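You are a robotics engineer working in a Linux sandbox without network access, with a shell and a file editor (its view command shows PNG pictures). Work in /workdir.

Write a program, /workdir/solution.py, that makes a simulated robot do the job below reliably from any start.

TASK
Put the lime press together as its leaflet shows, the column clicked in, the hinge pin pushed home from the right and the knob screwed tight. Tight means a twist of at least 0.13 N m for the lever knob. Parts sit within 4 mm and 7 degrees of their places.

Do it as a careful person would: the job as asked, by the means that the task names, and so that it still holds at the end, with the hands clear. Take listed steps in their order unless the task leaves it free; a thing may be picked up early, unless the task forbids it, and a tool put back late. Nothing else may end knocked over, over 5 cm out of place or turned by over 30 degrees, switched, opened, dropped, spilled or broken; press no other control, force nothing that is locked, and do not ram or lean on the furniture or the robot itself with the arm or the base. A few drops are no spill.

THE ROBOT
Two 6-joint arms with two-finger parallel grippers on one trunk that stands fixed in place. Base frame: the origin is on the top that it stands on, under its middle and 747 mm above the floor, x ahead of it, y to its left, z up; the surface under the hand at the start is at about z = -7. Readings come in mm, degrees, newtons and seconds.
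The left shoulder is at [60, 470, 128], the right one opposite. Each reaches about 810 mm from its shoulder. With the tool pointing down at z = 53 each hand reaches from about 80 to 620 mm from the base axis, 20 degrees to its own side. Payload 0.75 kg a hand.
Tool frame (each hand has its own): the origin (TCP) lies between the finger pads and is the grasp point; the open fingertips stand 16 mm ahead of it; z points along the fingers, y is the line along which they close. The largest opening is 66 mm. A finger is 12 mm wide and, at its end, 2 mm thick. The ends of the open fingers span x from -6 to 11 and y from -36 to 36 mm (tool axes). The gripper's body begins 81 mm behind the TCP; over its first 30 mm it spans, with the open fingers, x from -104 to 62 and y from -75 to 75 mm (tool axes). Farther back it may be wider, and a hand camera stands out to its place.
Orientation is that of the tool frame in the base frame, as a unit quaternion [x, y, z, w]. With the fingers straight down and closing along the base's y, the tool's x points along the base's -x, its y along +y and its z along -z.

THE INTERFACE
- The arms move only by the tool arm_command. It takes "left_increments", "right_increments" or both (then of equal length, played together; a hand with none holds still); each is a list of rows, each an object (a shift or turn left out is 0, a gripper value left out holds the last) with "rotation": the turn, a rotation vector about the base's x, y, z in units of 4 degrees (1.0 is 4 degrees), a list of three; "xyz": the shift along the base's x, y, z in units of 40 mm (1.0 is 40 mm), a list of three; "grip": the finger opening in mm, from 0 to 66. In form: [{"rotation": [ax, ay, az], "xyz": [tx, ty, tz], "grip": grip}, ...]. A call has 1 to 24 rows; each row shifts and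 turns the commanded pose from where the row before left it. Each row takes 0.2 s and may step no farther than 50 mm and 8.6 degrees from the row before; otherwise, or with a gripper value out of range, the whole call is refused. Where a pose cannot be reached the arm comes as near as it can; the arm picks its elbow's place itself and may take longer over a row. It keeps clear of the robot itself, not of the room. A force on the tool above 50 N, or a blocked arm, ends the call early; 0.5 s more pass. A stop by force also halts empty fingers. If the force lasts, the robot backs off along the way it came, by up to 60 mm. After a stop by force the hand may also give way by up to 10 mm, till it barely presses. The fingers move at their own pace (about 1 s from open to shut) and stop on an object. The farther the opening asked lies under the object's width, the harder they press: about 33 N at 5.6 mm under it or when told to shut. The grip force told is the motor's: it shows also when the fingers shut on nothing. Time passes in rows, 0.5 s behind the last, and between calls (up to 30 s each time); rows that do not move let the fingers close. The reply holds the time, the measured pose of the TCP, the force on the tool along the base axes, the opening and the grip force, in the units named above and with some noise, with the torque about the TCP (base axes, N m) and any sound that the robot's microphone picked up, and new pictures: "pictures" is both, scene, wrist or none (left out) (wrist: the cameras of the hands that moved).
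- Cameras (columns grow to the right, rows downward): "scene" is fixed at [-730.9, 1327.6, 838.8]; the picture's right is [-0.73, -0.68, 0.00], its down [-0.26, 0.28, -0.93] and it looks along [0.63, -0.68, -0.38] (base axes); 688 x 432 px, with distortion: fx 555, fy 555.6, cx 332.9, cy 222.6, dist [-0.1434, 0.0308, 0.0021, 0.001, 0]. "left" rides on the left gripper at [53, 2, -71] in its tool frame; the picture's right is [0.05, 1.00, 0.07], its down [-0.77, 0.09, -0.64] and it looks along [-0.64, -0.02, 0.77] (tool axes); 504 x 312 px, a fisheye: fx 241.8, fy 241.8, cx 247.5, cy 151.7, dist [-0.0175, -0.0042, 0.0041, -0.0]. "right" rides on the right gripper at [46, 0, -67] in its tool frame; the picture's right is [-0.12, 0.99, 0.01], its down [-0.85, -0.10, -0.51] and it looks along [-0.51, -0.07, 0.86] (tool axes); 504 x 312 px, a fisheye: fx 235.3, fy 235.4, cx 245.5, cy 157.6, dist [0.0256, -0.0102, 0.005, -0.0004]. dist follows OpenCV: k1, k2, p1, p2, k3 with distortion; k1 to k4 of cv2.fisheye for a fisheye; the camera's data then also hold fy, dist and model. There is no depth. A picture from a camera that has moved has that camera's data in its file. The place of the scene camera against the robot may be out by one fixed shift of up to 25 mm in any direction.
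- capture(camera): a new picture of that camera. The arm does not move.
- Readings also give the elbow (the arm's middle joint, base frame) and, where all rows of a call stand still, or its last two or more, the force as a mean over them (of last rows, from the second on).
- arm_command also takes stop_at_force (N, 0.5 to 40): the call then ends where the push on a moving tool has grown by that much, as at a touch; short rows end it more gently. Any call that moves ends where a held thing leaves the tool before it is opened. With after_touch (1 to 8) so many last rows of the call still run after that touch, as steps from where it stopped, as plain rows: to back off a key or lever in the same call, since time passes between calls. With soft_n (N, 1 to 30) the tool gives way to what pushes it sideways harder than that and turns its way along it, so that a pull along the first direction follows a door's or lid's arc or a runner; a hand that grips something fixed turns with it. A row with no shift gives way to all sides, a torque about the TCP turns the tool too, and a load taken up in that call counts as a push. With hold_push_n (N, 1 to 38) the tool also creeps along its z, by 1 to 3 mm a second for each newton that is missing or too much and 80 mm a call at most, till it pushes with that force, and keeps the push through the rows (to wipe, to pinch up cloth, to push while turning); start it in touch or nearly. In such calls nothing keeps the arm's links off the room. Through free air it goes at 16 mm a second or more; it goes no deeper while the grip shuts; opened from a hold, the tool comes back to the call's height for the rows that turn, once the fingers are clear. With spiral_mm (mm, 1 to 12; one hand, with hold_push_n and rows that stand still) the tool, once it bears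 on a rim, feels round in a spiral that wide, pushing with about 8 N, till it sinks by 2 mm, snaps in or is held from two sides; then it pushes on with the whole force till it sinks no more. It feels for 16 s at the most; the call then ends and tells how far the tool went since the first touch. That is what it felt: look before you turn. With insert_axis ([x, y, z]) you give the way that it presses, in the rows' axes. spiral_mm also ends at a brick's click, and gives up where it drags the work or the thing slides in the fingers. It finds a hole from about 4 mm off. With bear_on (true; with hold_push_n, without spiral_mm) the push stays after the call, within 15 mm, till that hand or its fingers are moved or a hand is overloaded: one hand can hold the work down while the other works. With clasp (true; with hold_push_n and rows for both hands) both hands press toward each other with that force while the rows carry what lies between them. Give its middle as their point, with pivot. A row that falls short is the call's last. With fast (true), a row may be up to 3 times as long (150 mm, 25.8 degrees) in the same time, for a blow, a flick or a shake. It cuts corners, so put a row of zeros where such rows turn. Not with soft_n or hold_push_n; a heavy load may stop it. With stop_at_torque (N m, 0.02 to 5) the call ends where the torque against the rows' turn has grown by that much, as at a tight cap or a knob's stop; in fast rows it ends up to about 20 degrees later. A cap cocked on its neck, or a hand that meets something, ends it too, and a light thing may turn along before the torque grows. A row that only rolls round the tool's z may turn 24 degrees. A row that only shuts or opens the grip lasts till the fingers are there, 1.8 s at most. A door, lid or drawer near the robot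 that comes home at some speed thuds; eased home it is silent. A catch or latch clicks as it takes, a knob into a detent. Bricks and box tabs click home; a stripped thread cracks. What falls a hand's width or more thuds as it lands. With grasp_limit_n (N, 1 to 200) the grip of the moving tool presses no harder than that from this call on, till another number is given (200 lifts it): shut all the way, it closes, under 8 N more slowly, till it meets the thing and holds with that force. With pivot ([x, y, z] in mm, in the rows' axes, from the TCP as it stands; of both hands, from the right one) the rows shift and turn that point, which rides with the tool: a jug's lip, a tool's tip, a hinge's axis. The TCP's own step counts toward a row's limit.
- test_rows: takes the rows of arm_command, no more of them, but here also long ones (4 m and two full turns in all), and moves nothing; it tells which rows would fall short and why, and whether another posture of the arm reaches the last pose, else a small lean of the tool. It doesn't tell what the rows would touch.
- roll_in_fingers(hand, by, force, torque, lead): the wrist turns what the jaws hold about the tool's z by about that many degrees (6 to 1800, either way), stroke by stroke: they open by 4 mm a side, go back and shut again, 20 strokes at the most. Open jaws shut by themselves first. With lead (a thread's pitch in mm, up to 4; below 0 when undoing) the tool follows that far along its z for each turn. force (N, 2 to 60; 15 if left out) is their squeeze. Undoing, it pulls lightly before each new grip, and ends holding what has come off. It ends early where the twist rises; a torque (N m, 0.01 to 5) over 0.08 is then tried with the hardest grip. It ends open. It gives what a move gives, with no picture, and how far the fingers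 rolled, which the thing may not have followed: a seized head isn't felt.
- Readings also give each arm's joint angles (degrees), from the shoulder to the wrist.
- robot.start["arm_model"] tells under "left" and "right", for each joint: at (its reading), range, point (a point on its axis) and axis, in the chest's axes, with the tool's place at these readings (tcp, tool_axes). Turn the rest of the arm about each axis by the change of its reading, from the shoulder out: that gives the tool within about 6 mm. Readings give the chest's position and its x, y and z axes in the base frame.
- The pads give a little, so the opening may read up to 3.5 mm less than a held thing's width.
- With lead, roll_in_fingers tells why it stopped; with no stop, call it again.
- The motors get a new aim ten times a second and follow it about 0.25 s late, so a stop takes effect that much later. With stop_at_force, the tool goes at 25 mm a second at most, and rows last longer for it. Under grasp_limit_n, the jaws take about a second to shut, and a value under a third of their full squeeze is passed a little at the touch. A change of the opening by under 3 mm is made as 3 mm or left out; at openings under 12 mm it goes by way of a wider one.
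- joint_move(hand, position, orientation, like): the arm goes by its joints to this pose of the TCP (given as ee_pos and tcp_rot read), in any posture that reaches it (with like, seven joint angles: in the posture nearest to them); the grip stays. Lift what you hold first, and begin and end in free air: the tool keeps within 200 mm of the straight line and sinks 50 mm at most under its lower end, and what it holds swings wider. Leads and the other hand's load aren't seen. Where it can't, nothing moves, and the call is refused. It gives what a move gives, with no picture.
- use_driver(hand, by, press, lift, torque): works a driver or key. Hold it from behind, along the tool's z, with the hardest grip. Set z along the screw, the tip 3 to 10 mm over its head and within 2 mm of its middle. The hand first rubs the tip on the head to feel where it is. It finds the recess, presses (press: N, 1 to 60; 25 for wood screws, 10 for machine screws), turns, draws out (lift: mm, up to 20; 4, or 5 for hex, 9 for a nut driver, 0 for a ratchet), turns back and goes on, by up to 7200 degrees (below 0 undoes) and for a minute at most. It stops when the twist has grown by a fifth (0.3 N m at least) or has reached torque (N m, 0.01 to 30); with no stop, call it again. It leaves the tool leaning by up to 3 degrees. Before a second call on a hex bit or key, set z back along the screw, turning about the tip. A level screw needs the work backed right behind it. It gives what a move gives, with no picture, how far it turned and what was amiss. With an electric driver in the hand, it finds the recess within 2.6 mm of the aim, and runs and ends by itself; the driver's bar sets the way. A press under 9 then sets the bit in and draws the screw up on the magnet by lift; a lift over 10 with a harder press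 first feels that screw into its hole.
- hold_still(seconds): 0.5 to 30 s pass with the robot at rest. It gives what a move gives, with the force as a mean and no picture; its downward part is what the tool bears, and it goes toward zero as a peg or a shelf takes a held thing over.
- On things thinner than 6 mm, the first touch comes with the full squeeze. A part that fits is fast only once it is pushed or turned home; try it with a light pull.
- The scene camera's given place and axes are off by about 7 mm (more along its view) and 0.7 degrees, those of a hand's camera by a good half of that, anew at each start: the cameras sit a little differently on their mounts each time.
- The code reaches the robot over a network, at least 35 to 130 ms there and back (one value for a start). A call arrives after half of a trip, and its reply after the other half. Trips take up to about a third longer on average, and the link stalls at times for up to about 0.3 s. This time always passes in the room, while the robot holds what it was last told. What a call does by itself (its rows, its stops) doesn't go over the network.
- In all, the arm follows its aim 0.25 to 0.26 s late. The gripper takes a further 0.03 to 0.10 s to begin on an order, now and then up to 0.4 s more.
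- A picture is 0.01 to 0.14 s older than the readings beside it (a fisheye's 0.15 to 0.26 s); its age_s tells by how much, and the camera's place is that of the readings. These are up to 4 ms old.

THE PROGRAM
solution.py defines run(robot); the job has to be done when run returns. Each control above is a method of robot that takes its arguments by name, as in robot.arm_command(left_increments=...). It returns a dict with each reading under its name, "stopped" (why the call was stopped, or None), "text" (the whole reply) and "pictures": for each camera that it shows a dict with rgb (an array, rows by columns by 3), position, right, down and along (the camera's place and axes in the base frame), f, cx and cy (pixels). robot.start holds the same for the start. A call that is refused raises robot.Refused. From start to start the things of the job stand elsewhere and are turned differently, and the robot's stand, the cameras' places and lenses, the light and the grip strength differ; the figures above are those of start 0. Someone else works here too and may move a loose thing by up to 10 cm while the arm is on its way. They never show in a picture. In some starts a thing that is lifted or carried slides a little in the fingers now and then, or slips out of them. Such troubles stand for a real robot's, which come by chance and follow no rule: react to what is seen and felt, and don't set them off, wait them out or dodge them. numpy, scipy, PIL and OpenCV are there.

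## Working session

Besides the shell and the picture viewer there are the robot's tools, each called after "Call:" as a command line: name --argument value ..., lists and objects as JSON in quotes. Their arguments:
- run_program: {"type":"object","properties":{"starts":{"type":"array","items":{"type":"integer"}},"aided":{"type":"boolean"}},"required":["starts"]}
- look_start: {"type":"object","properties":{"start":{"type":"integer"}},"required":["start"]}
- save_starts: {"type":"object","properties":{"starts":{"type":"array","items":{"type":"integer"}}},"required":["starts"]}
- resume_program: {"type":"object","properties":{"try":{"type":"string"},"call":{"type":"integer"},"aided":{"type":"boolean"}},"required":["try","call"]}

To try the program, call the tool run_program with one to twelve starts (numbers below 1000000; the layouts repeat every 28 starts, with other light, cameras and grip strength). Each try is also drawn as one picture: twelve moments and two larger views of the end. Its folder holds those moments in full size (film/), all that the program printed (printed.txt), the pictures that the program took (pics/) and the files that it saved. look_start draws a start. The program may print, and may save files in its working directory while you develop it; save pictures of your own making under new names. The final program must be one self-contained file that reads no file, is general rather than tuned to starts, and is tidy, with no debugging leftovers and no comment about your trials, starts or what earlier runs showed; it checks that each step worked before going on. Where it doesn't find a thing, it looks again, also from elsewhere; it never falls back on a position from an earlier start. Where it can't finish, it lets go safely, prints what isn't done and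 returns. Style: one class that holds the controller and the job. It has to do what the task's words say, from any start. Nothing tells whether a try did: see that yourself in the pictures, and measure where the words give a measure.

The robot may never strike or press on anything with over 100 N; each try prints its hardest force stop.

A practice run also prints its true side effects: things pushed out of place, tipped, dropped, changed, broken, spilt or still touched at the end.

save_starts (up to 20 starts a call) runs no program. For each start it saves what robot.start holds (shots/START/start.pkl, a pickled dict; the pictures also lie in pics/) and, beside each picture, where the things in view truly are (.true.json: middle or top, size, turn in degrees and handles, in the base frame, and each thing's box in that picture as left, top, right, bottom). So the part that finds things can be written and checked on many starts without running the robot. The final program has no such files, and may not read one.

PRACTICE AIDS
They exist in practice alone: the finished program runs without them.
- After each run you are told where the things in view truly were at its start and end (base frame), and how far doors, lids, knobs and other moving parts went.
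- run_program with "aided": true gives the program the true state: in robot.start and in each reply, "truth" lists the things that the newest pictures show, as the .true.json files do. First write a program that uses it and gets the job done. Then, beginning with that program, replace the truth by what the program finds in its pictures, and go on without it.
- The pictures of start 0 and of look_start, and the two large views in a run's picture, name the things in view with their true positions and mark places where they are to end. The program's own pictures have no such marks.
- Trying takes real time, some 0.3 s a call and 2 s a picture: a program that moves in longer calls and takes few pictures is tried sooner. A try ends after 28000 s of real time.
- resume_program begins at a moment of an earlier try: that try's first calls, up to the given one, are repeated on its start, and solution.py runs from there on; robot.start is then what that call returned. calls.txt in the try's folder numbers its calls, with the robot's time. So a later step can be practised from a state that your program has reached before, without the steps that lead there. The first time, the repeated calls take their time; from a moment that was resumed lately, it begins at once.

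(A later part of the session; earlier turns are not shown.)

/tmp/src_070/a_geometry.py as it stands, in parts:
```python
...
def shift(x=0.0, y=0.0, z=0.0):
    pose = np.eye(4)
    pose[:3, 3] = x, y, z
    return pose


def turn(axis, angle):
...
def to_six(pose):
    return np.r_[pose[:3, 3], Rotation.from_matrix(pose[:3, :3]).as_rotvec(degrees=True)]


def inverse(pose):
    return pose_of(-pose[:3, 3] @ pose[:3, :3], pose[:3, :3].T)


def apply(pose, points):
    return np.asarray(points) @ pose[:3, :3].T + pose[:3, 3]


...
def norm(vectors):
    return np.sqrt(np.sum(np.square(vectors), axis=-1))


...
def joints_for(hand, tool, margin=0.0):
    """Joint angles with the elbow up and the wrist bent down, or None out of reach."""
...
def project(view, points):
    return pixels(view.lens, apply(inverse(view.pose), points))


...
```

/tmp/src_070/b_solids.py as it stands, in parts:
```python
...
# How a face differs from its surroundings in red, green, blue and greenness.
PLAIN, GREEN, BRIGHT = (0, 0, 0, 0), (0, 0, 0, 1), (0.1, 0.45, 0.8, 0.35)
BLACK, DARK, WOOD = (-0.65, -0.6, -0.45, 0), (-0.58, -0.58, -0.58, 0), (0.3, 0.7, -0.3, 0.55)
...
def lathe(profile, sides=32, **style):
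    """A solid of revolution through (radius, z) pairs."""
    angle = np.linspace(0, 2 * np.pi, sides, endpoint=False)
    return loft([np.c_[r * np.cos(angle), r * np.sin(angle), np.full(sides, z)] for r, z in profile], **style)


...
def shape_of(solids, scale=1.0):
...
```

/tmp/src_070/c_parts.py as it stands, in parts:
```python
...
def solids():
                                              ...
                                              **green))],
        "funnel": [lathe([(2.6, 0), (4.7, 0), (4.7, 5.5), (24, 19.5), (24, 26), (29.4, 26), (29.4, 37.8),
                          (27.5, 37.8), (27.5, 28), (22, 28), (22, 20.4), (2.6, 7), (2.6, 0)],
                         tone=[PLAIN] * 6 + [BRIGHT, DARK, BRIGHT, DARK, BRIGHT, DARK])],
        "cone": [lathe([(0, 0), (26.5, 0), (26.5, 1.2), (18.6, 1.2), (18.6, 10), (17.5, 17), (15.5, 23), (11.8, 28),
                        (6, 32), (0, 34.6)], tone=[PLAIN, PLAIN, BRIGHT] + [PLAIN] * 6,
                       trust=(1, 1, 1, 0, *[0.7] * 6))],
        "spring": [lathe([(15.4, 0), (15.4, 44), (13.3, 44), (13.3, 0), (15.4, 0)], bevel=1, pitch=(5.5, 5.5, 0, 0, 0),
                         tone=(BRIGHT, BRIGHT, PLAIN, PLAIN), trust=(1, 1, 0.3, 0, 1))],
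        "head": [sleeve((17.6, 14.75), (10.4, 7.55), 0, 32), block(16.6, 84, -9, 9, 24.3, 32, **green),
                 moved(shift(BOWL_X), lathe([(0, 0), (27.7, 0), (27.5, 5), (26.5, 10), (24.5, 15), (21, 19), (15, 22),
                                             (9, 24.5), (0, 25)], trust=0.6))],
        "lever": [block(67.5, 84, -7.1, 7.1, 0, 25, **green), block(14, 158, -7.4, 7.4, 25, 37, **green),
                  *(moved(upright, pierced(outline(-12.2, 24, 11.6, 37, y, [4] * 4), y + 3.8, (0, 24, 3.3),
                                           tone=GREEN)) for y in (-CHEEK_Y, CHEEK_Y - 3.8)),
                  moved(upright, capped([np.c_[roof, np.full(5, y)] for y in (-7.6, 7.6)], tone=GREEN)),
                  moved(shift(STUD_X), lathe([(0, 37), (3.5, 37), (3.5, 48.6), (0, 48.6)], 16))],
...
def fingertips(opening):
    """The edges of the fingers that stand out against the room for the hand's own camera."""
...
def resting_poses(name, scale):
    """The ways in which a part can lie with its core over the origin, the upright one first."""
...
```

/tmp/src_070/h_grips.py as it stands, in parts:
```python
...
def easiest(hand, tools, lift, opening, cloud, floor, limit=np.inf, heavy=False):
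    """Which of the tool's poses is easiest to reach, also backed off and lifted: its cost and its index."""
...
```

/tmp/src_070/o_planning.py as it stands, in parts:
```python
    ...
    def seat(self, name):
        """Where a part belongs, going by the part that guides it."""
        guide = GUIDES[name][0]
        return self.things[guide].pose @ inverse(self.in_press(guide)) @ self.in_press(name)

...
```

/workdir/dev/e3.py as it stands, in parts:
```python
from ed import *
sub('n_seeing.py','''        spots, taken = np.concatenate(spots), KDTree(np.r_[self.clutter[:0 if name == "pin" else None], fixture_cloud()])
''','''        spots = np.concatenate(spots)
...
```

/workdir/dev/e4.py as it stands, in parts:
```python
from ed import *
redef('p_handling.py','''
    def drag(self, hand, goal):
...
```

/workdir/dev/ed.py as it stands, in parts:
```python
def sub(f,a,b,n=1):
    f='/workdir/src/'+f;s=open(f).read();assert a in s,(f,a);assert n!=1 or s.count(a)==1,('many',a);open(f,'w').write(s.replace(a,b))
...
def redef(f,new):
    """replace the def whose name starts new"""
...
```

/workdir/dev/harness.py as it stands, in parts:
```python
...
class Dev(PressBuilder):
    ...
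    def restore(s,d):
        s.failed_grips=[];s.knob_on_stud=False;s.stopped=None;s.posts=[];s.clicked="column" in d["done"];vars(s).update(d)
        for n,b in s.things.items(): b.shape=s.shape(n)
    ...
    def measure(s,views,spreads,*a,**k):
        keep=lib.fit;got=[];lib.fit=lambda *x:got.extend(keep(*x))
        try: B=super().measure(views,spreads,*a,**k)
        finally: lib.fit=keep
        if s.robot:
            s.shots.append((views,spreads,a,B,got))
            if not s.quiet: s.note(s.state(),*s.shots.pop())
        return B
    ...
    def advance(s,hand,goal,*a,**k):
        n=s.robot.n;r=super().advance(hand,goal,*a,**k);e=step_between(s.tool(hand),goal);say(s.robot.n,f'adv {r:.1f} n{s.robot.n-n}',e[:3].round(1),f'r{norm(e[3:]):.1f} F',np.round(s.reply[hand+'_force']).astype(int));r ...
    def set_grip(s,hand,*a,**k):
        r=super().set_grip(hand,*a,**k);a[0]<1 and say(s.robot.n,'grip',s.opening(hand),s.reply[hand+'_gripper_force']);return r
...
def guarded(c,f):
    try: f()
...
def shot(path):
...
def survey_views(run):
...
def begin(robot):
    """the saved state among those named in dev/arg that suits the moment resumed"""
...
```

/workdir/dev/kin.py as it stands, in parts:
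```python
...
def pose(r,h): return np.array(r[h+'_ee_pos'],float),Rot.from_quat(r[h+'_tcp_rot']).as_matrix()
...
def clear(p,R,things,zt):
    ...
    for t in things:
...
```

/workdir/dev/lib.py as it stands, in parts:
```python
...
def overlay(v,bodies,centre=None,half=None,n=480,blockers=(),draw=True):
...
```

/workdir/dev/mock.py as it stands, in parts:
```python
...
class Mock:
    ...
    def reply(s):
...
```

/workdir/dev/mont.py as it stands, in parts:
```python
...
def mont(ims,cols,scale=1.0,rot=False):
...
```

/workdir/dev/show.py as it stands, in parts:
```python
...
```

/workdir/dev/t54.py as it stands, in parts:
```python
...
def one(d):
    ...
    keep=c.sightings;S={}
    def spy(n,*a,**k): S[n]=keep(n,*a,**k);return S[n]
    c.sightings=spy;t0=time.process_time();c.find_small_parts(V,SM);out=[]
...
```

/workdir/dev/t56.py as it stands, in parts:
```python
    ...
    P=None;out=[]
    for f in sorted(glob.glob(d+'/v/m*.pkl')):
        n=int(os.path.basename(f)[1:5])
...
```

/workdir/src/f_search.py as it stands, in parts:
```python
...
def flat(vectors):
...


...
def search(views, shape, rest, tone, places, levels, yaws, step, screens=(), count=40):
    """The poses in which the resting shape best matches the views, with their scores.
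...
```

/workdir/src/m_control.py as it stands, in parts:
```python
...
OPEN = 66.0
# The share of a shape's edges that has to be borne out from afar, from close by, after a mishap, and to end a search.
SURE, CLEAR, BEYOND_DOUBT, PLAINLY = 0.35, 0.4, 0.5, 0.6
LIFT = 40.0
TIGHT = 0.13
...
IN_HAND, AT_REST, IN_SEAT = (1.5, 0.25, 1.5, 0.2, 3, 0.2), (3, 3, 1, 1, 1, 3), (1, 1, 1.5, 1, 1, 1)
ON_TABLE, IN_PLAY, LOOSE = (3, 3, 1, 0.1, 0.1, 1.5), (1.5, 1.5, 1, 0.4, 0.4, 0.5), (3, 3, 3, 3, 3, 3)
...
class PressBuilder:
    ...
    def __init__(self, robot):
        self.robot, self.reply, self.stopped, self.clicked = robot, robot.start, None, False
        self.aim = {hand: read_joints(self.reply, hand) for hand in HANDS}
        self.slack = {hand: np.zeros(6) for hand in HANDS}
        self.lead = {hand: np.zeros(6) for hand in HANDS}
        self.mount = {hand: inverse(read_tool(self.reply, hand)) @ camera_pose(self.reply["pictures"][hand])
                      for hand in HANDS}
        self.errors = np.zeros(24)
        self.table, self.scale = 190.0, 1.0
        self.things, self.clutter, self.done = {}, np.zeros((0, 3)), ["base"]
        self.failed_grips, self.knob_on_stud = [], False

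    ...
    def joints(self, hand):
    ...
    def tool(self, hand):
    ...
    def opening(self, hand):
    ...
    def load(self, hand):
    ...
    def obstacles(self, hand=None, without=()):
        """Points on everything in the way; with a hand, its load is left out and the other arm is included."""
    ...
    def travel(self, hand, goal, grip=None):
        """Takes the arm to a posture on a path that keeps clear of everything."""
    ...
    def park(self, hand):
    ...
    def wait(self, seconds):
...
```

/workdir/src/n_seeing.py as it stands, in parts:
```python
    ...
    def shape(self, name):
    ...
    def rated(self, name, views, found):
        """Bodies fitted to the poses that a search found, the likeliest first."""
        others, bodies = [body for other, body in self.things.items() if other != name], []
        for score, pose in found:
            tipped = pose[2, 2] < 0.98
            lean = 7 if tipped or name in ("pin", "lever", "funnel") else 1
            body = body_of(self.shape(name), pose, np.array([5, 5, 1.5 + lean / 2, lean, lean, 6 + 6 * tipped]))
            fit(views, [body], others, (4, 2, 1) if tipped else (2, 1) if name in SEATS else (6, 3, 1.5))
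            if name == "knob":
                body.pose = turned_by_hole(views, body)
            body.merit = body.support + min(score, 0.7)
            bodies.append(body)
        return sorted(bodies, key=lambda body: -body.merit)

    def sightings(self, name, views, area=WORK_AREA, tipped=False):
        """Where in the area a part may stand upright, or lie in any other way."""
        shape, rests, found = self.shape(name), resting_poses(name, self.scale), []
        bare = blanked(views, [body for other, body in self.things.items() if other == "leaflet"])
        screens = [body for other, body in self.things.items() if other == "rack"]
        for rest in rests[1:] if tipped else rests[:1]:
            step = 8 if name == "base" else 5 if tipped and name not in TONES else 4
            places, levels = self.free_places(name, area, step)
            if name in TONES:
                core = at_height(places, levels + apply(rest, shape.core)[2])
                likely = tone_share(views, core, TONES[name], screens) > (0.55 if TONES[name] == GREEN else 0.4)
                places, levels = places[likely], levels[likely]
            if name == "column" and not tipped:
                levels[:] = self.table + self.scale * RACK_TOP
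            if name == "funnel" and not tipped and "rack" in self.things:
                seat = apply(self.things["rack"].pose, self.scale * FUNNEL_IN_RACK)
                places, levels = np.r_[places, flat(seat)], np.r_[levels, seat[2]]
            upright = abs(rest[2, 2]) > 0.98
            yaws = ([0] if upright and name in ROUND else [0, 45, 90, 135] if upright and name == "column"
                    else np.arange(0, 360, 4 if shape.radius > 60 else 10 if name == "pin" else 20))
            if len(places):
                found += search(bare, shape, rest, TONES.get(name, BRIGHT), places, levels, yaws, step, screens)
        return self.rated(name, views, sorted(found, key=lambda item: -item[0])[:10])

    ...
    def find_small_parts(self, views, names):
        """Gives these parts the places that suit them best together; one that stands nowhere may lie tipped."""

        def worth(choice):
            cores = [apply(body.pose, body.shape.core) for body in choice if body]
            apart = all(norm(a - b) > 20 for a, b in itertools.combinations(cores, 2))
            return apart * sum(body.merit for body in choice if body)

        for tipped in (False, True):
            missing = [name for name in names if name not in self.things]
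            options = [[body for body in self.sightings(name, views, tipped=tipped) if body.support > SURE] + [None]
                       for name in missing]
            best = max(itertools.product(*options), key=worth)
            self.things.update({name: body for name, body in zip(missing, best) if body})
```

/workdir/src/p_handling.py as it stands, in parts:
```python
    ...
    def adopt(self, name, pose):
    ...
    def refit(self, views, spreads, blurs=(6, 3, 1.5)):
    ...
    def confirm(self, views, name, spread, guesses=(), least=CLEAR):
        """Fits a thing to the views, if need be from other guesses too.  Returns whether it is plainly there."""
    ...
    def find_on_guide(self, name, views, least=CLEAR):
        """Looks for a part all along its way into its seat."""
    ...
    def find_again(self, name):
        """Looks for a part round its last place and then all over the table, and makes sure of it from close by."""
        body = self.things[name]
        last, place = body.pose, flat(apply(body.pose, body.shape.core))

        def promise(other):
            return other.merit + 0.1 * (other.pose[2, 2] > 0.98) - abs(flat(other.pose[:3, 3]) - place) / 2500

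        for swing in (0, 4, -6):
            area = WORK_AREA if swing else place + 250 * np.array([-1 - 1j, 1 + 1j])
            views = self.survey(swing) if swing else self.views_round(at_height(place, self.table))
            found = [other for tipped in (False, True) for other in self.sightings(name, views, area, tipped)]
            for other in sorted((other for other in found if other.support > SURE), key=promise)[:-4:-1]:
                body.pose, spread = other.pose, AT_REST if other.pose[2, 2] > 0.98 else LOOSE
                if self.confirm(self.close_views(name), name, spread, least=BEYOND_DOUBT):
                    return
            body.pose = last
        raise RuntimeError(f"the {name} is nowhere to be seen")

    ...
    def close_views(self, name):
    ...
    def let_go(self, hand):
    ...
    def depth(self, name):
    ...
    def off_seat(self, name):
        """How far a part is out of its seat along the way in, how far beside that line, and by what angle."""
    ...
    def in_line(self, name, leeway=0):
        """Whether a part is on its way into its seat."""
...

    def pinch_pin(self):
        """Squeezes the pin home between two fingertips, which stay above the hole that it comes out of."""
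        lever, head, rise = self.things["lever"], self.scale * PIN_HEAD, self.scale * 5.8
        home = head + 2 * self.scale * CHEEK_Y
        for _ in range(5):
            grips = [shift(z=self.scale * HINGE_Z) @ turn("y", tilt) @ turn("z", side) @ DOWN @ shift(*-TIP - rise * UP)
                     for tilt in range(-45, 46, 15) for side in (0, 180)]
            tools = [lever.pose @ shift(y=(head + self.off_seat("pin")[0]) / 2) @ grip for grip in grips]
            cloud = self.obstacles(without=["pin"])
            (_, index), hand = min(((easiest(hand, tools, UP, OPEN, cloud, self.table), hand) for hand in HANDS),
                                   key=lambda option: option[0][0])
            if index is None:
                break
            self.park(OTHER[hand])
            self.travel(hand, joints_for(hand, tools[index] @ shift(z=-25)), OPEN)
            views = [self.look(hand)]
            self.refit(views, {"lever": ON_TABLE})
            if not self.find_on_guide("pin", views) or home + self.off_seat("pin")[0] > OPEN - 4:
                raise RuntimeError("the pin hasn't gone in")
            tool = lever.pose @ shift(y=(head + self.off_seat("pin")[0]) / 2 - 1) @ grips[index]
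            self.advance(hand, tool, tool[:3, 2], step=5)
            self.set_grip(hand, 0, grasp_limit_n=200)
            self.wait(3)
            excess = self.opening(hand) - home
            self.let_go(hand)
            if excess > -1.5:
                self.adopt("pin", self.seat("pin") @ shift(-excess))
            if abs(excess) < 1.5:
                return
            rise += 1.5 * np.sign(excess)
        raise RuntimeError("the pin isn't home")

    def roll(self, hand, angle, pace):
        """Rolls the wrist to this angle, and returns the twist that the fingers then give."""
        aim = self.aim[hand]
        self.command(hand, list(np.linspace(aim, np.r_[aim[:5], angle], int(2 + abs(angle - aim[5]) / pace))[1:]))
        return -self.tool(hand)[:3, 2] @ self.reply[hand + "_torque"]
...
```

```bash
cd /workdir/dev; python - <<'E'
from ed import *
sub('b_solids.py','PLAIN, GREEN, BRIGHT = (0, 0, 0, 0), (0, 0, 0, 1), (0.1, 0.45, 0.8, 0.35)','PLAIN, GREEN, BRIGHT, STEEL = (0, 0, 0, 0), (0, 0, 0, 1), (0.1, 0.45, 0.8, 0.35), (-0.4, 0, 0.8, 0.45)')
sub('c_parts.py','tone=(BRIGHT, BRIGHT, PLAIN, PLAIN), trust=(1, 1, 0.3, 0, 1)','tone=(STEEL, BRIGHT, PLAIN, PLAIN), trust=(1, 1, 0.3, 0, 1)')
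E
cat > t59.py <<'E'
"""steel parts in the surveys under other search tones"""
from harness import *
import multiprocessing as mp
OPT={'bright':BRIGHT,'mid':(-.15,.25,.85,.4),'steel':STEEL};SM=('cup','funnel','cone','spring')
def one(d):
    run=os.path.basename(d);c,V=survey_views(run);out=[]
    for n in SM+('pin','knob'): c.things.pop(n)
    for n in SM:
      t=np.array(c.truth[n]['centre'])
      for k,look in OPT.items():
        lib.BRIGHT=look;B=c.sightings(n,V);lib.BRIGHT=BRIGHT;ok=lambda b:norm((apply(b.pose,b.shape.middle)-t))<20
        g=[b for b in B if ok(b)];w=[b for b in B if not ok(b)]
        out.append([g[0].merit-g[0].support if g else 0,g[0].support if g else 0,w[0].merit-w[0].support if w else 0,w[0].support if w else 0])
    return run[-3:],out
if __name__=='__main__':
    D=[d for p in sys.argv[1:] for d in sorted(glob.glob('/workdir/runs/'+p)) if os.path.exists(d+'/state_survey.pkl')]
    R=mp.Pool(2).map(one,D);A=np.array([r[1] for r in R])
    for i,k in enumerate(itertools.product(SM,OPT)):
        m=A[:,i,:2].sum(1)-A[:,i,2:].sum(1)
        print(*k,'score',np.sort(A[:,i,0])[[0,1,2,3,len(A)//2]].round(2),'support',np.sort(A[:,i,1])[[0,1,2,3,len(A)//2]].round(2),'false',np.sort(A[:,i,2])[-3:].round(2),np.sort(A[:,i,3])[-3:].round(2),'margin',np.sort(m)[:4].round(2),*[R[j][0] for j in np.argsort(m)[:3]])
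E
timeout 570 python t59.py '067*' '070*' '072*'
```

```text
cup bright score [0.48 0.49 0.49 0.49 0.54] support [0.49 0.53 0.54 0.54 0.61] false [0.5  0.51 0.52] [0.39 0.4  0.41] margin [0.09 0.21 0.22 0.26] 150 151 133
cup mid score [0.46 0.48 0.48 0.48 0.54] support [0.49 0.53 0.54 0.54 0.61] false [0.48 0.49 0.5 ] [0.39 0.39 0.41] margin [0.13 0.23 0.26 0.29] 150 151 133
cup steel score [0.45 0.46 0.46 0.47 0.55] support [0.49 0.53 0.54 0.54 0.61] false [0.46 0.46 0.48] [0.39 0.39 0.41] margin [0.17 0.24 0.26 0.29] 150 151 133
funnel bright score [0.   0.   0.34 0.39 0.55] support [0.   0.   0.46 0.48 0.52] false [0.52 0.52 0.55] [0.33 0.34 0.35] margin [-0.77 -0.76  0.01  0.13] 143 115 146
funnel mid score [0.   0.   0.35 0.39 0.53] support [0.   0.   0.46 0.48 0.52] false [0.49 0.5  0.51] [0.33 0.34 0.35] margin [-0.74 -0.74  0.05  0.16] 143 115 146
funnel steel score [0.   0.   0.36 0.39 0.52] support [0.   0.   0.46 0.48 0.52] false [0.47 0.47 0.49] [0.33 0.34 0.35] margin [-0.72 -0.72  0.08  0.18] 143 115 146
cone bright score [0.45 0.5  0.51 0.52 0.69] support [0.53 0.55 0.55 0.61 0.73] false [0.41 0.41 0.41] [0.36 0.43 0.45] margin [0.17 0.39 0.43 0.45] 150 131 119
cone mid score [0.51 0.53 0.55 0.55 0.69] support [0.53 0.55 0.55 0.61 0.73] false [0.38 0.39 0.42] [0.43 0.45 0.46] margin [0.24 0.42 0.48 0.52] 150 131 143
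cone steel score [0.49 0.53 0.54 0.54 0.63] support [0.53 0.55 0.55 0.61 0.73] false [0.42 0.43 0.46] [0.45 0.46 0.48] margin [0.31 0.37 0.39 0.4 ] 150 141 131
spring bright score [0.33 0.38 0.41 0.45 0.55] support [0.39 0.43 0.49 0.49 0.55] false [0.38 0.39 0.39] [0.33 0.35 0.37] margin [0.14 0.27 0.31 0.32] 142 150 131
spring mid score [0.42 0.45 0.46 0.49 0.6 ] support [0.39 0.43 0.49 0.49 0.55] false [0.37 0.38 0.39] [0.27 0.27 0.35] margin [0.21 0.32 0.36 0.43] 142 150 135
spring steel score [0.47 0.48 0.49 0.51 0.59] support [0.39 0.43 0.49 0.49 0.55] false [0.38 0.39 0.41] [0.31 0.31 0.33] margin [0.22 0.25 0.35 0.39] 150 142 139
```

```bash
cd /workdir/dev; cat > t60.py <<'E'
"""close fits of the spring under other tones"""
from harness import *
import multiprocessing as mp
MID=(-.2,.2,.85,.4)
OPT={'old':(BRIGHT,BRIGHT),'SB':(STEEL,BRIGHT),'SS':(STEEL,STEEL),'MM':(MID,MID)}
def one(d):
    out=[]
    for f in sorted(glob.glob(d+'/v/m*.pkl')):
        x=pickle.load(open(f,'rb'))
        if 'spring' not in x[2] or f.endswith('b.pkl') and len(x[2])>1 and x[3]!=((2,1,.7),): continue
        c,V,sp,a,poses=shot(f);row=[];i=list(sp).index('spring')
        for k,p in zip(sp,poses): c.adopt(k,p)
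        for k,(side,top) in OPT.items():
            s=lathe([(15.4*c.scale, 0), (15.4*c.scale, 44*c.scale), (13.3*c.scale, 44*c.scale), (13.3*c.scale, 0), (15.4*c.scale, 0)], bevel=1, pitch=(5.5*c.scale, 5.5*c.scale, 0, 0, 0),tone=(side, top, PLAIN, PLAIN), trust=(1, 1, 0.3, 0, 1))
            c.things['spring'].shape=shape_of([s]);b=c.measure(V,sp,*a)[i]
            if k=='old': P=b.pose
            row.append((b.support,norm(b.pose[:3,3]-P[:3,3])))
        out.append((2 if c.in_line('spring') and not c.things['spring'].hand else 3 if len(V)==3 else 1 if c.things['spring'].hand else 0,row,f[14:]))
    return out
if __name__=='__main__':
    D=[d for p in sys.argv[1:] for d in sorted(glob.glob('/workdir/runs/'+p)) if '142' not in d]
    R=sum(mp.Pool(2).map(one,D),[]);A=np.array([r[1] for r in R]);K=np.array([r[0] for r in R])
    for kind,nm in enumerate(('table','hand','seat','compare')):
      for i,k in enumerate(OPT):
        a=A[K==kind,i];print(nm,k,len(a),np.percentile(a[:,0],[0,3,10,50]).round(2),np.percentile(a[:,1],[50,90,100]).round(2))
E
timeout 570 python t60.py '067*' '070*' '072*'; cat > t57.py <<'E'
from harness import *
ims=[]
for r in ('067_start115','072_start143'):
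  c,V=survey_views(r);b=c.things['funnel'];print(b.pose.round(2),b.support,b.seen)
  t=np.array(c.truth['funnel']['centre'])
  for v in V:
    s=project(v,t)
    if 0<s[0]<504 and 0<s[1]<312 and v.clear[int(s[1]),int(s[0])]:
        ims+=[overlay(v,[b],t,60,200)]
print([p[2].round(2) for p in resting_poses('funnel',1.)])
cv2.imwrite('/tmp/a.png',mont(ims,6))
E
python t57.py
```

```text
table old 35 [0.55 0.56 0.61 0.68] [0. 0. 0.]
table SB 35 [0.56 0.58 0.6  0.66] [0.18 0.48 1.58]
table SS 35 [0.55 0.58 0.61 0.68] [0.05 0.26 1.02]
table MM 35 [0.55 0.56 0.62 0.68] [0.04 0.12 0.92]
hand old 82 [0.51 0.56 0.6  0.65] [0. 0. 0.]
hand SB 82 [0.47 0.55 0.59 0.64] [0.36 1.18 2.82]
hand SS 82 [0.5  0.57 0.6  0.65] [0.09 0.32 1.4 ]
hand MM 82 [0.51 0.55 0.6  0.65] [0.05 0.26 0.78]
seat old 33 [0.59 0.6  0.61 0.65] [0. 0. 0.]
seat SB 33 [0.56 0.57 0.58 0.61] [0.32 1.18 1.8 ]
seat SS 33 [0.59 0.6  0.6  0.64] [0.08 0.18 0.35]
seat MM 33 [0.58 0.59 0.6  0.65] [0.07 0.16 0.41]
compare old 124 [0.48 0.52 0.57 0.62] [0. 0. 0.]
compare SB 124 [0.47 0.51 0.55 0.6 ] [0.21 0.73 1.56]
compare SS 124 [0.47 0.52 0.56 0.62] [0.06 0.31 0.91]
compare MM 124 [0.48 0.52 0.57 0.62] [0.05 0.18 0.53]
[[ -0.53  -0.64  -0.55 145.7 ]
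 [  0.4   -0.77   0.5  205.24]
 [ -0.74   0.05   0.67  -0.26]
 [  0.     0.     0.     1.  ]] 0.46022182789216337 307.89668122559283
[[  0.77  -0.31  -0.56 146.15]
 [  0.61   0.63   0.48 205.95]
 [  0.21  -0.71   0.67  -1.76]
 [  0.     0.     0.     1.  ]] 0.4660170068676337 295.9114142197197
[array([0., 0., 1., 0.]), array([-0. ,  0. , -1. , 37.8]), array([-0.45, -0.55,  0.7 ,  3.33])]
```

View /tmp/a.png

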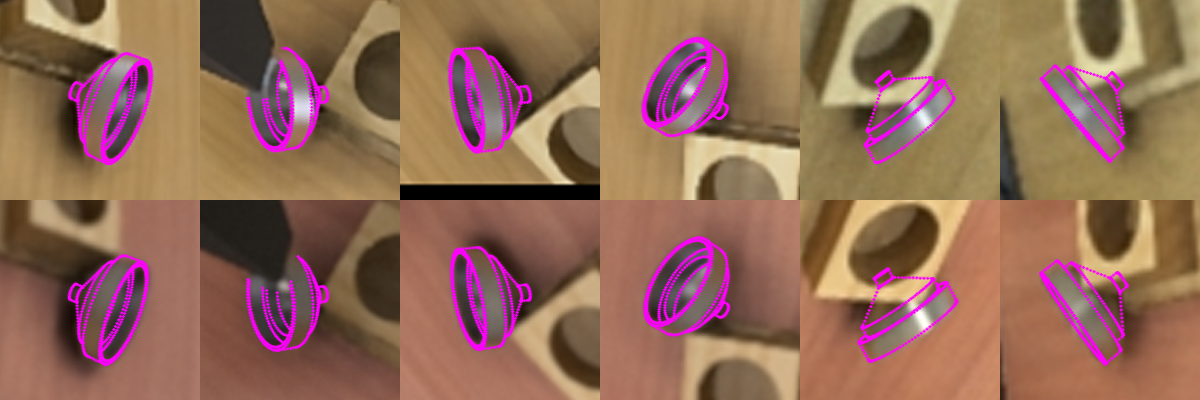

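```bash
cd /workdir/dev; python - <<'E'
from ed import *
sub('c_parts.py','tone=(STEEL, BRIGHT, PLAIN, PLAIN)','tone=(STEEL, STEEL, PLAIN, PLAIN)')
sub('n_seeing.py','TONES.get(name, BRIGHT)','TONES.get(name, STEEL)')
sub('n_seeing.py','''        for tipped in (False, True):
            missing = [name for name in names if name not in self.things]
            options = [[body for body in self.sightings(name, views, tipped=tipped) if body.support > SURE] + [None]
                       for name in missing]
''','''        for kinds, least in (((False,), CLEAR), ((False, True), SURE)):
            missing = [name for name in names if name not in self.things]
            options = [[body for tipped in kinds for body in self.sightings(name, views, tipped=tipped)
                        if body.support > least] + [None] for name in missing]
''')
sub('n_seeing.py','body.merit = body.support + min(score, 0.7)','body.merit = body.support + min(score, 0.7) / 2')
sub('p_handling.py','''            return other.merit + 0.1 * (other.pose[2, 2] > 0.98) - abs(flat(other.pose[:3, 3]) - place) / 2500
''','''            spot = flat(other.pose[:3, 3])
            refuted = sum(abs(spot - earlier) < 20 for earlier in self.refuted)
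            return other.merit + 0.05 * (other.pose[2, 2] > 0.98) - abs(spot - place) / 4000 - 0.06 * refuted
''')
sub('p_handling.py','''if other.support > SURE), key=promise)[:-4:-1]:
                body.pose, spread = other.pose, AT_REST if other.pose[2, 2] > 0.98 else LOOSE
                if self.confirm(self.close_views(name), name, spread, least=BEYOND_DOUBT):
                    return
''','''if other.support > FAINT), key=promise)[:-4:-1]:
                body.pose, spread = other.pose, AT_REST if other.pose[2, 2] > 0.98 else LOOSE
                if self.confirm(self.close_views(name), name, spread, least=BEYOND_DOUBT):
                    self.refuted = []
                    return
                self.refuted.append(flat(other.pose[:3, 3]))
''')
sub('m_control.py','''# The share of a shape's edges that has to be borne out from afar, from close by, after a mishap, and to end a search.
SURE, CLEAR, BEYOND_DOUBT, PLAINLY = 0.35, 0.4, 0.5, 0.6
''','''# The share of a shape's edges that has to be borne out: for a closer look, from afar, from close by, after a mishap,
# and to end a search.
FAINT, SURE, CLEAR, BEYOND_DOUBT, PLAINLY = 0.3, 0.35, 0.4, 0.5, 0.6
''')
sub('m_control.py','self.failed_grips, self.knob_on_stud = [], False','self.failed_grips, self.refuted, self.knob_on_stud = [], [], False')
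E
sed -i 's/s.failed_grips=\[\];/s.failed_grips=[];s.refuted=[];/' harness.py
sed -i 's/def spy(n,\*a,\*\*k): S\[n\]=keep(n,\*a,\*\*k);return S\[n\]/def spy(n,*a,**k): r=keep(n,*a,**k);S[n]=sorted(r+(S[n] if k["tipped"] else []),key=lambda b:-b.merit);return r/' t54.py
timeout 575 python t54.py '067*' '068_start12*' '070*' '072*' > /tmp/after.txt; awk '{m=999;for(i=4;i<=NF;i++){if($i~/\//){split($i,a,"/");if(a[1]-a[2]<m){m=a[1]-a[2];w=$(i-1)" "$i}}} if(m<22||/WRONG/)print $1,$2,w}' /tmp/after.txt; wc -l /tmp/after.txt; grep -c WRONG /tmp/after.txt
```

```text
7109 7s pin 95/75
7112 7s pin 84/73
7113 7s fun 76/55
7115 14s fun 58/58
7118 7s fun 74/54
7119 6s fun 68/50
8123 6s pin 93/85
8124 6s cup 85/64
8125 6s fun 71/53
0133 7s cup 82/61
0138 7s pin 103/82
0139 6s pin 81/61
2140 7s pin 86/72
2142 7s spr 71/50
2143 15s fun 61/56
2146 7s fun 66/54
2150 7s cup 76/63
2151 7s pin 95/82
44 /tmp/after.txt
0
```

```bash
cd /workdir/dev; H=40 ./lg 072_start150 850 1030;  H=14 ./lg 072_start148 335 400
```

```text
855 adv .7 n5 [-.9 -.2 .5] r0.2 F [-5 5 1]
855 drive [25.59 1.4 2.89] lever [-.1 -.6 2.9]
911 drove 3/3,2 3/13,5 4/13,4 4/12,8 5/14,9 5/5,9 5/11,9 6/16,10 8/11,12 9/17,9 10/7,9 11/11,8 b1
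919 m lever s0.55/197 [.6 .7 -2.8 0 0 .8]
919 m2 pin s0.68/49 [-6 -9.3 -2.8 1.7 -2.1 1.3]
926 adv 1.0 n7 [.3 .4 -1] r0.3 F [4 7 2]
927 grip 21.2 33.0
936 m lever s0.54/173 [-3.7 -4.7 1.2 .1 0 -4.8]
936 m8 pin s0.56/53 [.9 -3.2 -2.8 6.3 -3.1 -8.2]
941 adv .7 n5 [-.1 .2 -.6] r0.2 F [5 5 2]
942 grip 21.2 33.0
951 m lever s0.55/214 [2.5 1.6 -1.3 0 0 1.1]
951 m2 pin s0.62/52 [-2.9 2.2 -3.7 1.3 -1.5 3]
956 adv .2 n5 [.4 -1.2 .2] r0.4 F [1 2 2]
957 grip 21.6 32.9
965 m lever s0.59/204 [-.6 -.8 -.2 0 0 -1.2]
965 m7 pin s0.60/51 [-.3 -.6 1.9 -3 -.1 3]
971 adv .3 n6 [.8 .3 -.1] r0.3 F [2 7 2]
972 grip 41.8 33.7
980 m lever s0.58/205 [1.3 4.1 -.3 0 0 3.1]
980 m1 pin s0.65/41 [-1.1 -1.1 -.9 -1.1 0 1.2]
984 adv .1 n4 [1.9 -.8 0] r0.4 F [4 6 2]
985 grip 41.8 32.7
990 !! Trying again, as the pin isn't home.
1001 m3 press s0.56/827 [-.6 -2.3 -1.2 -.1 -.2 -1.6]
1008 m6 lever s0.51/279 [-.6 -.6 3.8 0 -1.3 1.7]
1008 m8 pin s0.55/65 [1.9 1.8 2.6 .8 -1.1 1.1]
1011 m lever s0.58/208 [-.5 -.2 .3 -.1 0 .1]
1011 m1 pin s0.65/38 [.1 .1 -1.6 0 .2 -1.4]
1017 adv .6 n6 [-.4 0 -.6] r0.2 F [0 1 3]
1018 grip 33.5 33.4
1023 ## fitted pin 1023
1023 # grasp knob right c1.3 [0 0 25 0 180 0]
1026 m1 knob s0.78/41 [-1.4 -1.2 -1 -.2 .1 .2]
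337 m1 funnel s0.60/237 [-.5 .4 -1.8 .4 .8 2.3]
343 adv .6 n5 [-1.4 -.5 -.6] r0.2 F [1 0 3]
344 grip 1.2 33.3
347 m10 funnel s0.51/222 [.4 .3 2.2 .3 0 0]
351 m10 funnel s0.45/223 [.9 -.1 1.5 -.5 -5.1 0]
356 m2 press s0.59/549 [.8 -.9 -1.2 .1 0 .3]
356 !! Trying again, as the left arm can't reach its place.
357 adv .4 n0 [0 0 .4] r0.0 F [4 -7 1]
361 m10 funnel s0.40/228 [.4 -.1 -1 .1 .3 0]
365 adv -1.1 n4 [-.1 -.3 1.1] r0.1 F [0 0 2]
371 adv 2.9 n6 [1.3 .7 -2.9] r0.5 F [0 -6 9]
377 m4 funnel s0.51/244 [-1 1.6 2.3 .6 -.5 -.1]
387 m1 press s0.62/791 [-.1 .4 -1 .1 0 .2]
```

```bash
cd /workdir/dev; python show.py 072_start150 919:45 936:45 951:45 965:45 980:45 1011:45; python - <<'E'
from harness import *
d='/workdir/runs/072_start150'
C={m:r for m,k,kw,r in pickle.load(open(d+'/calls.pkl','rb'))}
for m,g in ((919,927),(936,942),(951,957),(965,972),(980,985),(1011,1018)):
    c,V,sp,a,poses=shot(f'{d}/v/m{m:04d}.pkl');h=V[0].hand;L=poses[0]@shift(z=c.scale*HINGE_Z)
    for n in (g-1,g,g+1):
        c.reply=C[n];T=c.tool(h)@shift(*TIP);print(n,h,T[:3,3].round(1),to_six(inverse(L)@T@DOWN).round(1),c.reply[h+'_force'],c.reply[h+'_opening'],c.joints(h).round(1) if n==g else '')
c,V=survey_views('067_start115');c.things.pop('funnel')
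for t in (0,1): print([(b.pose[:3,3].round(),b.pose[2,2].round(2),round(b.support,2).item(),round(b.merit,2).item()) for b in c.sightings('funnel',V,tipped=t)[:3]])
E
```

```text
926 right [ 278.  -129.9  195. ] [-0.  18.7  6.4  0.3  0.   0.1] [3.8, 6.8, 2.0] 65.5 
927 right [ 278.8 -129.1  195.5] [-0.2 17.5  6.8 -0.3 -0.   0. ] [3.4, 6.2, 0.0] 21.2 [ 59.1   8.1  83.   -2.7  87.9 -85.5]
928 right [ 278.9 -129.1  195.5] [-0.3 17.4  6.8 -0.3 -0.  -0. ] [4.8, 8.2, -0.4] 21.2 
941 right [ 279.8 -132.8  194.4] [  -1.3   19.1    4.3   23.3    0.3 -178.4] [4.8, 4.6, 2.0] 65.9 
942 right [ 281.2 -130.3  195. ] [  -0.8   16.2    5.    23.2   -1.4 -178.4] [6.6, 8.3, 1.9] 21.2 [50.1  6.9 85.6 12.3 85.5 89.2]
943 right [ 281.2 -130.3  195.1] [  -0.7   16.3    5.    23.2   -1.4 -178.4] [6.9, 7.7, 2.1] 21.2 
956 right [ 276.3 -129.3  190.6] [ 1.7 18.5  2.2  0.3 14.9 -0.1] [1.1, 2.0, 2.2] 65.9 
957 right [ 277.6 -127.9  192.9] [ 1.5 16.5  4.4 -0.3 15.2  0.3] [1.9, 4.5, 4.4] 21.6 [ 67.1  10.7  82.1 -17.4  90.9 -73.9]
958 right [ 277.6 -127.9  192.9] [ 1.5 16.5  4.4 -0.3 15.2  0.3] [2.4, 3.4, 4.7] 21.2 
971 right [ 276.  -131.5  189. ] [ 0.8 19.8  0.8  0.3 30.  -0. ] [2.4, 7.4, 2.2] 65.9 
972 right [ 277.8 -129.9  191. ] [ 0.4 17.4  2.7 -0.7 30.3  1. ] [4.3, 7.6, 2.3] 41.8 [ 73.4  14.2  82.3 -30.8  95.3 -66.8]
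973 right [ 277.8 -130.   190.9] [ 0.4 17.5  2.6 -0.7 30.2  0.9] [4.0, 8.4, 2.4] 41.8 
984 right [ 280.  -123.4  190.5] [ 2.1 10.4  2.5  0.  -0.3  0.2] [3.7, 5.9, 2.0] 65.9 
985 right [ 279.5 -124.1  190.5] [ 2.1 11.3  2.5 -0.  -0.4 -0. ] [3.7, 6.8, 2.2] 41.8 [ 59.2   9.2  82.4  -2.3  87.6 -83.7]
986 right [ 279.5 -124.1  190.5] [ 2.1 11.3  2.5 -0.  -0.4 -0. ] [3.4, 5.8, 2.3] 41.8 
1017 right [ 283.5 -125.6  195.5] [-0.3  9.1  5.9 -0.1 -0.1 -0.2] [0.3, 0.9, 3.3] 65.5 
1018 right [ 285.4 -125.1  194.9] [-1.6  7.6  5.2 -0.5  0.2 -0.1] [0.6, 2.9, 2.8] 33.5 [ 58.1   9.3  81.5  -1.7  88.  -84.8]
1019 right [ 285.4 -125.1  194.9] [-1.6  7.6  5.2 -0.5  0.2 -0.1] [1.5, 1.7, 1.6] 33.5 
[(array([171., 170.,   3.]), np.float64(0.99), 0.33, 0.52)]
[(array([146., 205.,  -0.]), np.float64(0.67), 0.46, 0.58), (array([230., -71.,  32.]), np.float64(-1.0), 0.49, 0.58), (array([124., 225.,  35.]), np.float64(-0.95), 0.35, 0.44)]
```

View /tmp/a.png

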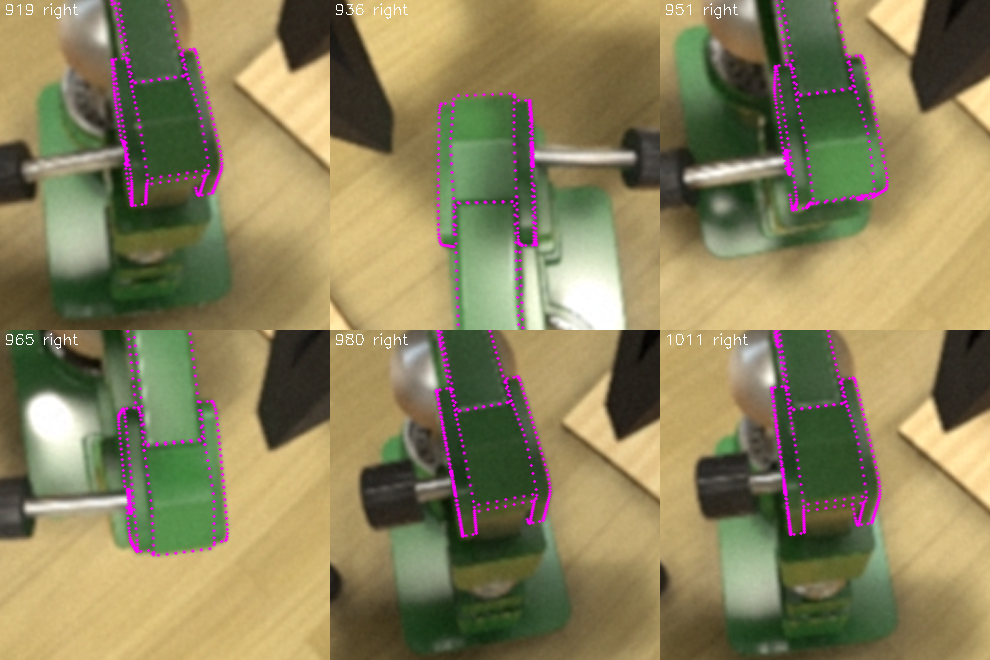

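```bash
cd /workdir/dev; H=40 ./lg 072_start150 800 856; N=30 python moves.py 072_start150 pin lever; grep -h " drive " ../runs/06[6-8]_*/log.txt ../runs/07*/log.txt | sed 's/.*lever//' | tr -d '[]' | awk '{printf $3" "}'; echo; python - <<'E'
from harness import *
out=[]
for d in sorted(glob.glob('/workdir/runs/06[6-8]_*')+glob.glob('/workdir/runs/07*')):
    L=open(d+'/log.txt').read().split('\n')
    i=[k for k,l in enumerate(L) if ' drove ' in l];j=[k for k,l in enumerate(L) if 'fitted pin' in l]
    if not i or not j: continue
    n=[int(l.split()[0]) for l in L[i[0]:j[0]] if ' m lever' in l][0]
    st,V,sp,a,poses=pickle.load(open(f'{d}/v/m{n:04d}b.pkl','rb'));c=Dev(None,st);b=c.off_seat('pin')[0];c.adopt('pin',poses[0])
    out.append(f"{d[-3:]}:{b/c.scale:.0f}>{c.off_seat('pin')[0]/c.scale:.0f}")
print(*out)
E
ls ../runs/072_start150/v/m08[2-5]*; sed -n '/def nose/,/def side_post/p' ../src/p_handling.py
```

```text
802 adv 2.3 n13 [.5 -.2 -2.5] r0.3 F [-3 -3 15]
803 grip 15.1 33.1
806 m2 pin s0.70/34 [-1.3 -4 -.1 .2 -1.2 .5]
810 m1 pin s0.68/34 [.1 0 0 0 -.2 0]
815 m5 lever s0.52/257 [.5 -.6 .2 0 .1 .3]
819 adv .1 n3 [.6 -.3 .2] r0.2 F [-2 -3 -2]
827 m10 pin s0.57/75 [.8 .1 -1.1 0 -.4 -.1]
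827 m pin s0.52/74 [-.1 0 .2 0 -.8 0] lever s0.53/461 [0 .1 .2 0 .1 0]
827 m pin s0.52/77 [-.1 0 0 0 -.3 0] lever s0.54/463 [-.1 .1 -.1 .5 .2 -.1]
831 adv -.5 n4 [-.7 0 -1] r0.2 F [-3 -4 -3]
837 m press s0.54/527 [.4 .9 .2 0 .1 .5] lever s0.54/262 [.1 -.3 0 0 -.1 0] pin s0.56/61 [.8 0 -1 0 2.4 0]
843 adv -.5 n6 [-.4 -.2 -1.5] r0.4 F [0 2 -1]
847 m press s0.55/511 [.5 .4 -.3 0 .1 .3] lever s0.50/289 [-.1 -.6 .3 0 1.5 .5] pin s0.61/53 [-.7 .1 .5 0 -1.8 0]
848 grip .0 24.3
855 adv .7 n5 [-.9 -.2 .5] r0.2 F [-5 5 1]
855 drive [25.59 1.4 2.89] lever [-.1 -.6 2.9]
072_start150 lever 5:527,166,16,161 736:524,167,48,161 739:241,-77,243,-127 747:240,-76,221,-126 763:239,-76,207,-126 781:240,-77,190,-127 845:240,-76,190,-126 919:240,-78,190,-125 936:244,-75,190,-130 951:242,-75,190,-129 965:243,-75,190,-129 980:241,-78,190,-127 998:240,-79,190,-127 1026:241,-78,190,-128 1098:240,-79,190,-127 1140:239,-81,190,-124 1161:238,-82,190,-123 1198:238,-81,190,-123 1211:239,-80,190,-125 1234:240,-78,190,-127 1245:239,-80,190,-125 | pin 5:380,72,11,-120 110:378,74,11,-120 806:377,63,20,-121 810:261,-160,197,-127 821:267,-152,191,-127 833:273,-147,192,-127 845:277,-140,193,-127 919:279,-139,186,-126 936:278,-139,187,-130 951:278,-139,186,-129 965:277,-139,187,-131 980:288,-127,190,-127 1026:293,-121,190,-126 1077:293,-121,191,-127 1181:292,-121,191,-125 |
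2.1 1. 0.8 1.3 1.4 0.4 -0.2 1. 1.2 0.9 0.7 0.7 0.4 0.4 0.2 0.6 0.6 1. -0.2 -0.1 0.2 0.5 0.2 -0.2 0.9 1.1 1.3 1. 0.5 1.2 0.2 0.5 0.8 0. 0.6 1.3 0.9 0.3 0.2 1.6 -0.1 -0.2 3. 0.2 0.2 0.4 2. -0.1 0.5 0.5 1.8 0. 1.1 1.2 2.9 0.9 
100:15>17 101:15>17 102:16>21 103:12>13 104:13>14 105:15>14 106:1>1 107:11>11 t96:18>23 t97:14>16 t98:8>11 t99:17>19 108:12>13 109:14>16 110:14>15 111:14>14 113:9>10 114:15>16 115:13>15 116:10>11 117:17>20 118:14>16 119:7>9 112:14>15 114:12>13 120:10>11 121:4>4 122:14>17 123:6>6 124:19>21 125:17>21 126:15>18 127:16>17 128:11>13 129:12>12 130:13>14 131:11>14 133:12>13 134:14>15 135:15>19 136:15>16 137:14>16 138:12>12 139:8>9 132:16>17 140:12>13 141:8>10 143:11>12 144:8>8 145:14>17 146:5>7 147:13>15 148:11>13 149:18>19 150:16>28 151:11>12
../runs/072_start150/v/m0827.pkl
../runs/072_start150/v/m0827b.pkl
../runs/072_start150/v/m0827bb.pkl
../runs/072_start150/v/m0837.pkl
../runs/072_start150/v/m0847.pkl
    def nose(self, name, pose=None):
        point = self.scale * np.array(NOSES.get(name, (0, 0, 0)))
        return apply(self.things[name].pose if pose is None else pose, point)

    def tool_for(self, name, out):
        """The tool's pose that holds a part this far out of its seat."""
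        body = self.things[name]
        return shift(*-out * self.way_in(name)) @ self.seat(name) @ body.spin @ inverse(body.grip)

    def feed(self, name, out, step, patience, aside=(0, 0, 0), **options):
        """Feeds the held part toward its seat till it is that far out of it.  Returns how far short it ended."""
        return self.advance(self.things[name].hand, shift(*aside) @ self.tool_for(name, out), self.way_in(name),
                            self.nose(name), step, patience, **options)

    def off_seat(self, name):
        """How far a part is out of its seat along the way in, how far beside that line, and by what angle."""
        pose, seat, way = self.things[name].pose, self.seat(name), self.way_in(name)
        miss = self.nose(name, seat) - self.nose(name)
        angle = min(norm(to_six(inverse(seat @ spin) @ pose)[3:]) for spin in symmetries(name, self.scale, 3))
        return miss @ way, norm(np.cross(miss, way)), angle

    def in_line(self, name, leeway=0):
        """Whether a part is on its way into its seat."""
        out, aside, _ = self.off_seat(name)
        beside = max(aside - 15, -12 - out, out - self.depth(name) - 30)
        return GUIDES[name][0] in self.done and beside < leeway

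    def threaded(self, name):
        """Whether a part is so far in or on its guide that it stays there."""
        if name == "knob":
            return self.knob_on_stud
        out, aside, angle = self.off_seat(name)
        return -6 < out < (0.92 if name == "pin" else 0.7) * self.depth(name) and aside < 5 and angle < 12

    def sweep(self, name):
        """Points on the arm and its load on their way to the seat."""
        body = self.things[name]
        tools = [self.tool_for(name, out) for out in (self.depth(name), SHORT.get(name, 0))]
        postures = [joints_for(body.hand, tool) for tool in (*tools, tools[1] @ shift(z=-BACK_OFF))]
        return ([arm_cloud(body.hand, q) for q in postures if q is not None]
                + [apply(tool @ body.grip, body.shape.cloud) for tool in tools])

    def side_post(self, name, earlier=None):
```

```bash
cd /workdir/dev; python - <<'E'
from ed import *
redef('p_handling.py','''
    def pinch_pin(self):
        """Squeezes the pin home between two fingertips.  For the last of it they stay above the hole it comes out of."""
        lever, head, rise = self.things["lever"], self.scale * PIN_HEAD, self.scale * 5.8
        home = head + 2 * self.scale * CHEEK_Y
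        grips = [shift(z=self.scale * HINGE_Z) @ turn("y", tilt) @ turn("z", side) @ DOWN @ shift(*-TIP)
                 for tilt in range(-45, 46, 15) for side in (0, 180)]
        for _ in range(6):
            tools = [lever.pose @ shift(y=(head + self.off_seat("pin")[0]) / 2) @ grip @ shift(z=-rise)
                     for grip in grips]
            cloud = self.obstacles(without=["pin"])
            (_, index), hand = min(((easiest(hand, tools, UP, OPEN, cloud, self.table), hand) for hand in HANDS),
                                   key=lambda option: option[0][0])
            if index is None:
                break
            self.park(OTHER[hand])
            self.travel(hand, joints_for(hand, tools[index] @ shift(z=-25)), OPEN)
            views = [self.look(hand)]
            self.refit(views, {"lever": ON_TABLE})
            if not self.find_on_guide("pin", views) or home + self.off_seat("pin")[0] > OPEN - 4:
                raise RuntimeError("the pin hasn't gone in")
            out = self.off_seat("pin")[0]
            last = out < 0.55 * self.depth("pin")
            tool = lever.pose @ shift(y=(head + out) / 2 - 1) @ grips[index] @ shift(z=-rise if last else 2)
            self.advance(hand, tool, tool[:3, 2], step=5)
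            self.set_grip(hand, 0, grasp_limit_n=200)
            self.wait(3)
            excess = self.opening(hand) - home
            self.let_go(hand)
            if excess > -1.5:
                self.adopt("pin", self.seat("pin") @ shift(-excess))
            if abs(excess) < 1.5:
                return
            rise += 1.5 * np.sign(excess) * last
        raise RuntimeError("the pin isn't home")
''')
sub('p_handling.py','''"""Squeezes the pin home between two fingertips.  For the last of it they stay above the hole it comes out of."""''','''"""Squeezes the pin home between two fingertips, which at last stay above the hole that it comes out of."""''')
E
cat > pinch.py <<'E'
import sys; sys.path.insert(0,'/workdir/dev')
from harness import *
def run(robot):
    c=begin(robot);guarded(c,c.pinch_pin)
E
echo "072_start150/v/m0919.pkl 068_start12[45]/v/m*[0-9].pkl 066_start96/v/m*[0-9].pkl" > arg; cp pinch.py ../solution.py; for r in 068_start124 068_start125 066_start96; do grep -A1 " drove " ../runs/$r/log.txt | tail -1 | cut -c1-20; done
```

```text
1108 m lever s0.53/1
927 m lever s0.35/15
1251 m lever s0.49/1
```

Call:
resume_program --try "072_start150" --call 919 --aided true

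```text
start 150: the program ran to its end; ended at 1226 s after 46 calls; force stops 0; side effects: none; picture: runs/073_start150/film.png
truly, at the start (base frame, mm): lime press base middle [354.0, -112.0, 34.0], turned -81.0 degrees; steel juice cup middle [193.0, -338.0, 17.0], turned -165.0 degrees; funnel holder middle [577.0, -100.0, 6.0], turned -150.0 degrees; press funnel middle [205.0, 58.0, 11.0], turned 171.0 degrees; strainer cone middle [472.0, -195.0, 10.0], turned 3.0 degrees; return spring middle [216.0, -435.0, 14.0], turned -126.0 degrees; press head middle [341.0, -390.0, 9.0], turned 127.0 degrees; press lever middle [527.0, 166.0, 16.0], turned 161.0 degrees; hinge pin middle [380.0, 72.0, 11.0], turned -120.0 degrees; press column middle [416.0, 116.0, 80.0], turned 89.0 degrees; lever knob middle [215.0, -183.0, 8.0], turned -178.0 degrees; press parts rack middle [351.0, 80.0, 12.0], turned -91.0 degrees; lime press leaflet middle [600.0, -414.0, 134.0], turned -94.0 degrees; green clay cup middle [358.0, 306.0, 21.0], turned -130.0 degrees; yellow clay cup middle [271.0, 414.0, 21.0], turned -62.0 degrees
truly, at the end (base frame, mm): lime press base middle [258.0, -90.0, 34.0], turned -127.0 degrees; steel juice cup middle [239.0, -75.0, 27.0], turned -81.0 degrees; funnel holder middle [261.0, -92.0, 85.0], turned -127.0 degrees; press funnel middle [239.0, -76.0, 75.0], turned -166.0 degrees; strainer cone middle [238.0, -75.0, 100.0], turned -71.0 degrees; return spring middle [295.0, -117.0, 118.0], turned -22.0 degrees; press head middle [263.0, -94.0, 153.0], turned -126.0 degrees; press lever middle [240.0, -78.0, 190.0], turned -126.0 degrees; hinge pin middle [293.0, -120.0, 191.0], turned -126.0 degrees; press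 column middle [295.0, -118.0, 123.0], turned 54.0 degrees; lever knob middle [215.0, -183.0, 8.0], turned -178.0 degrees; press parts rack middle [350.0, 80.0, 12.0], turned -91.0 degrees; yellow clay cup middle [271.0, 414.0, 21.0], turned -62.0 degrees; green clay cup middle [358.0, 306.0, 21.0], turned -130.0 degrees; blue clay cup middle [463.0, 436.0, 21.0], turned -64.0 degrees
```

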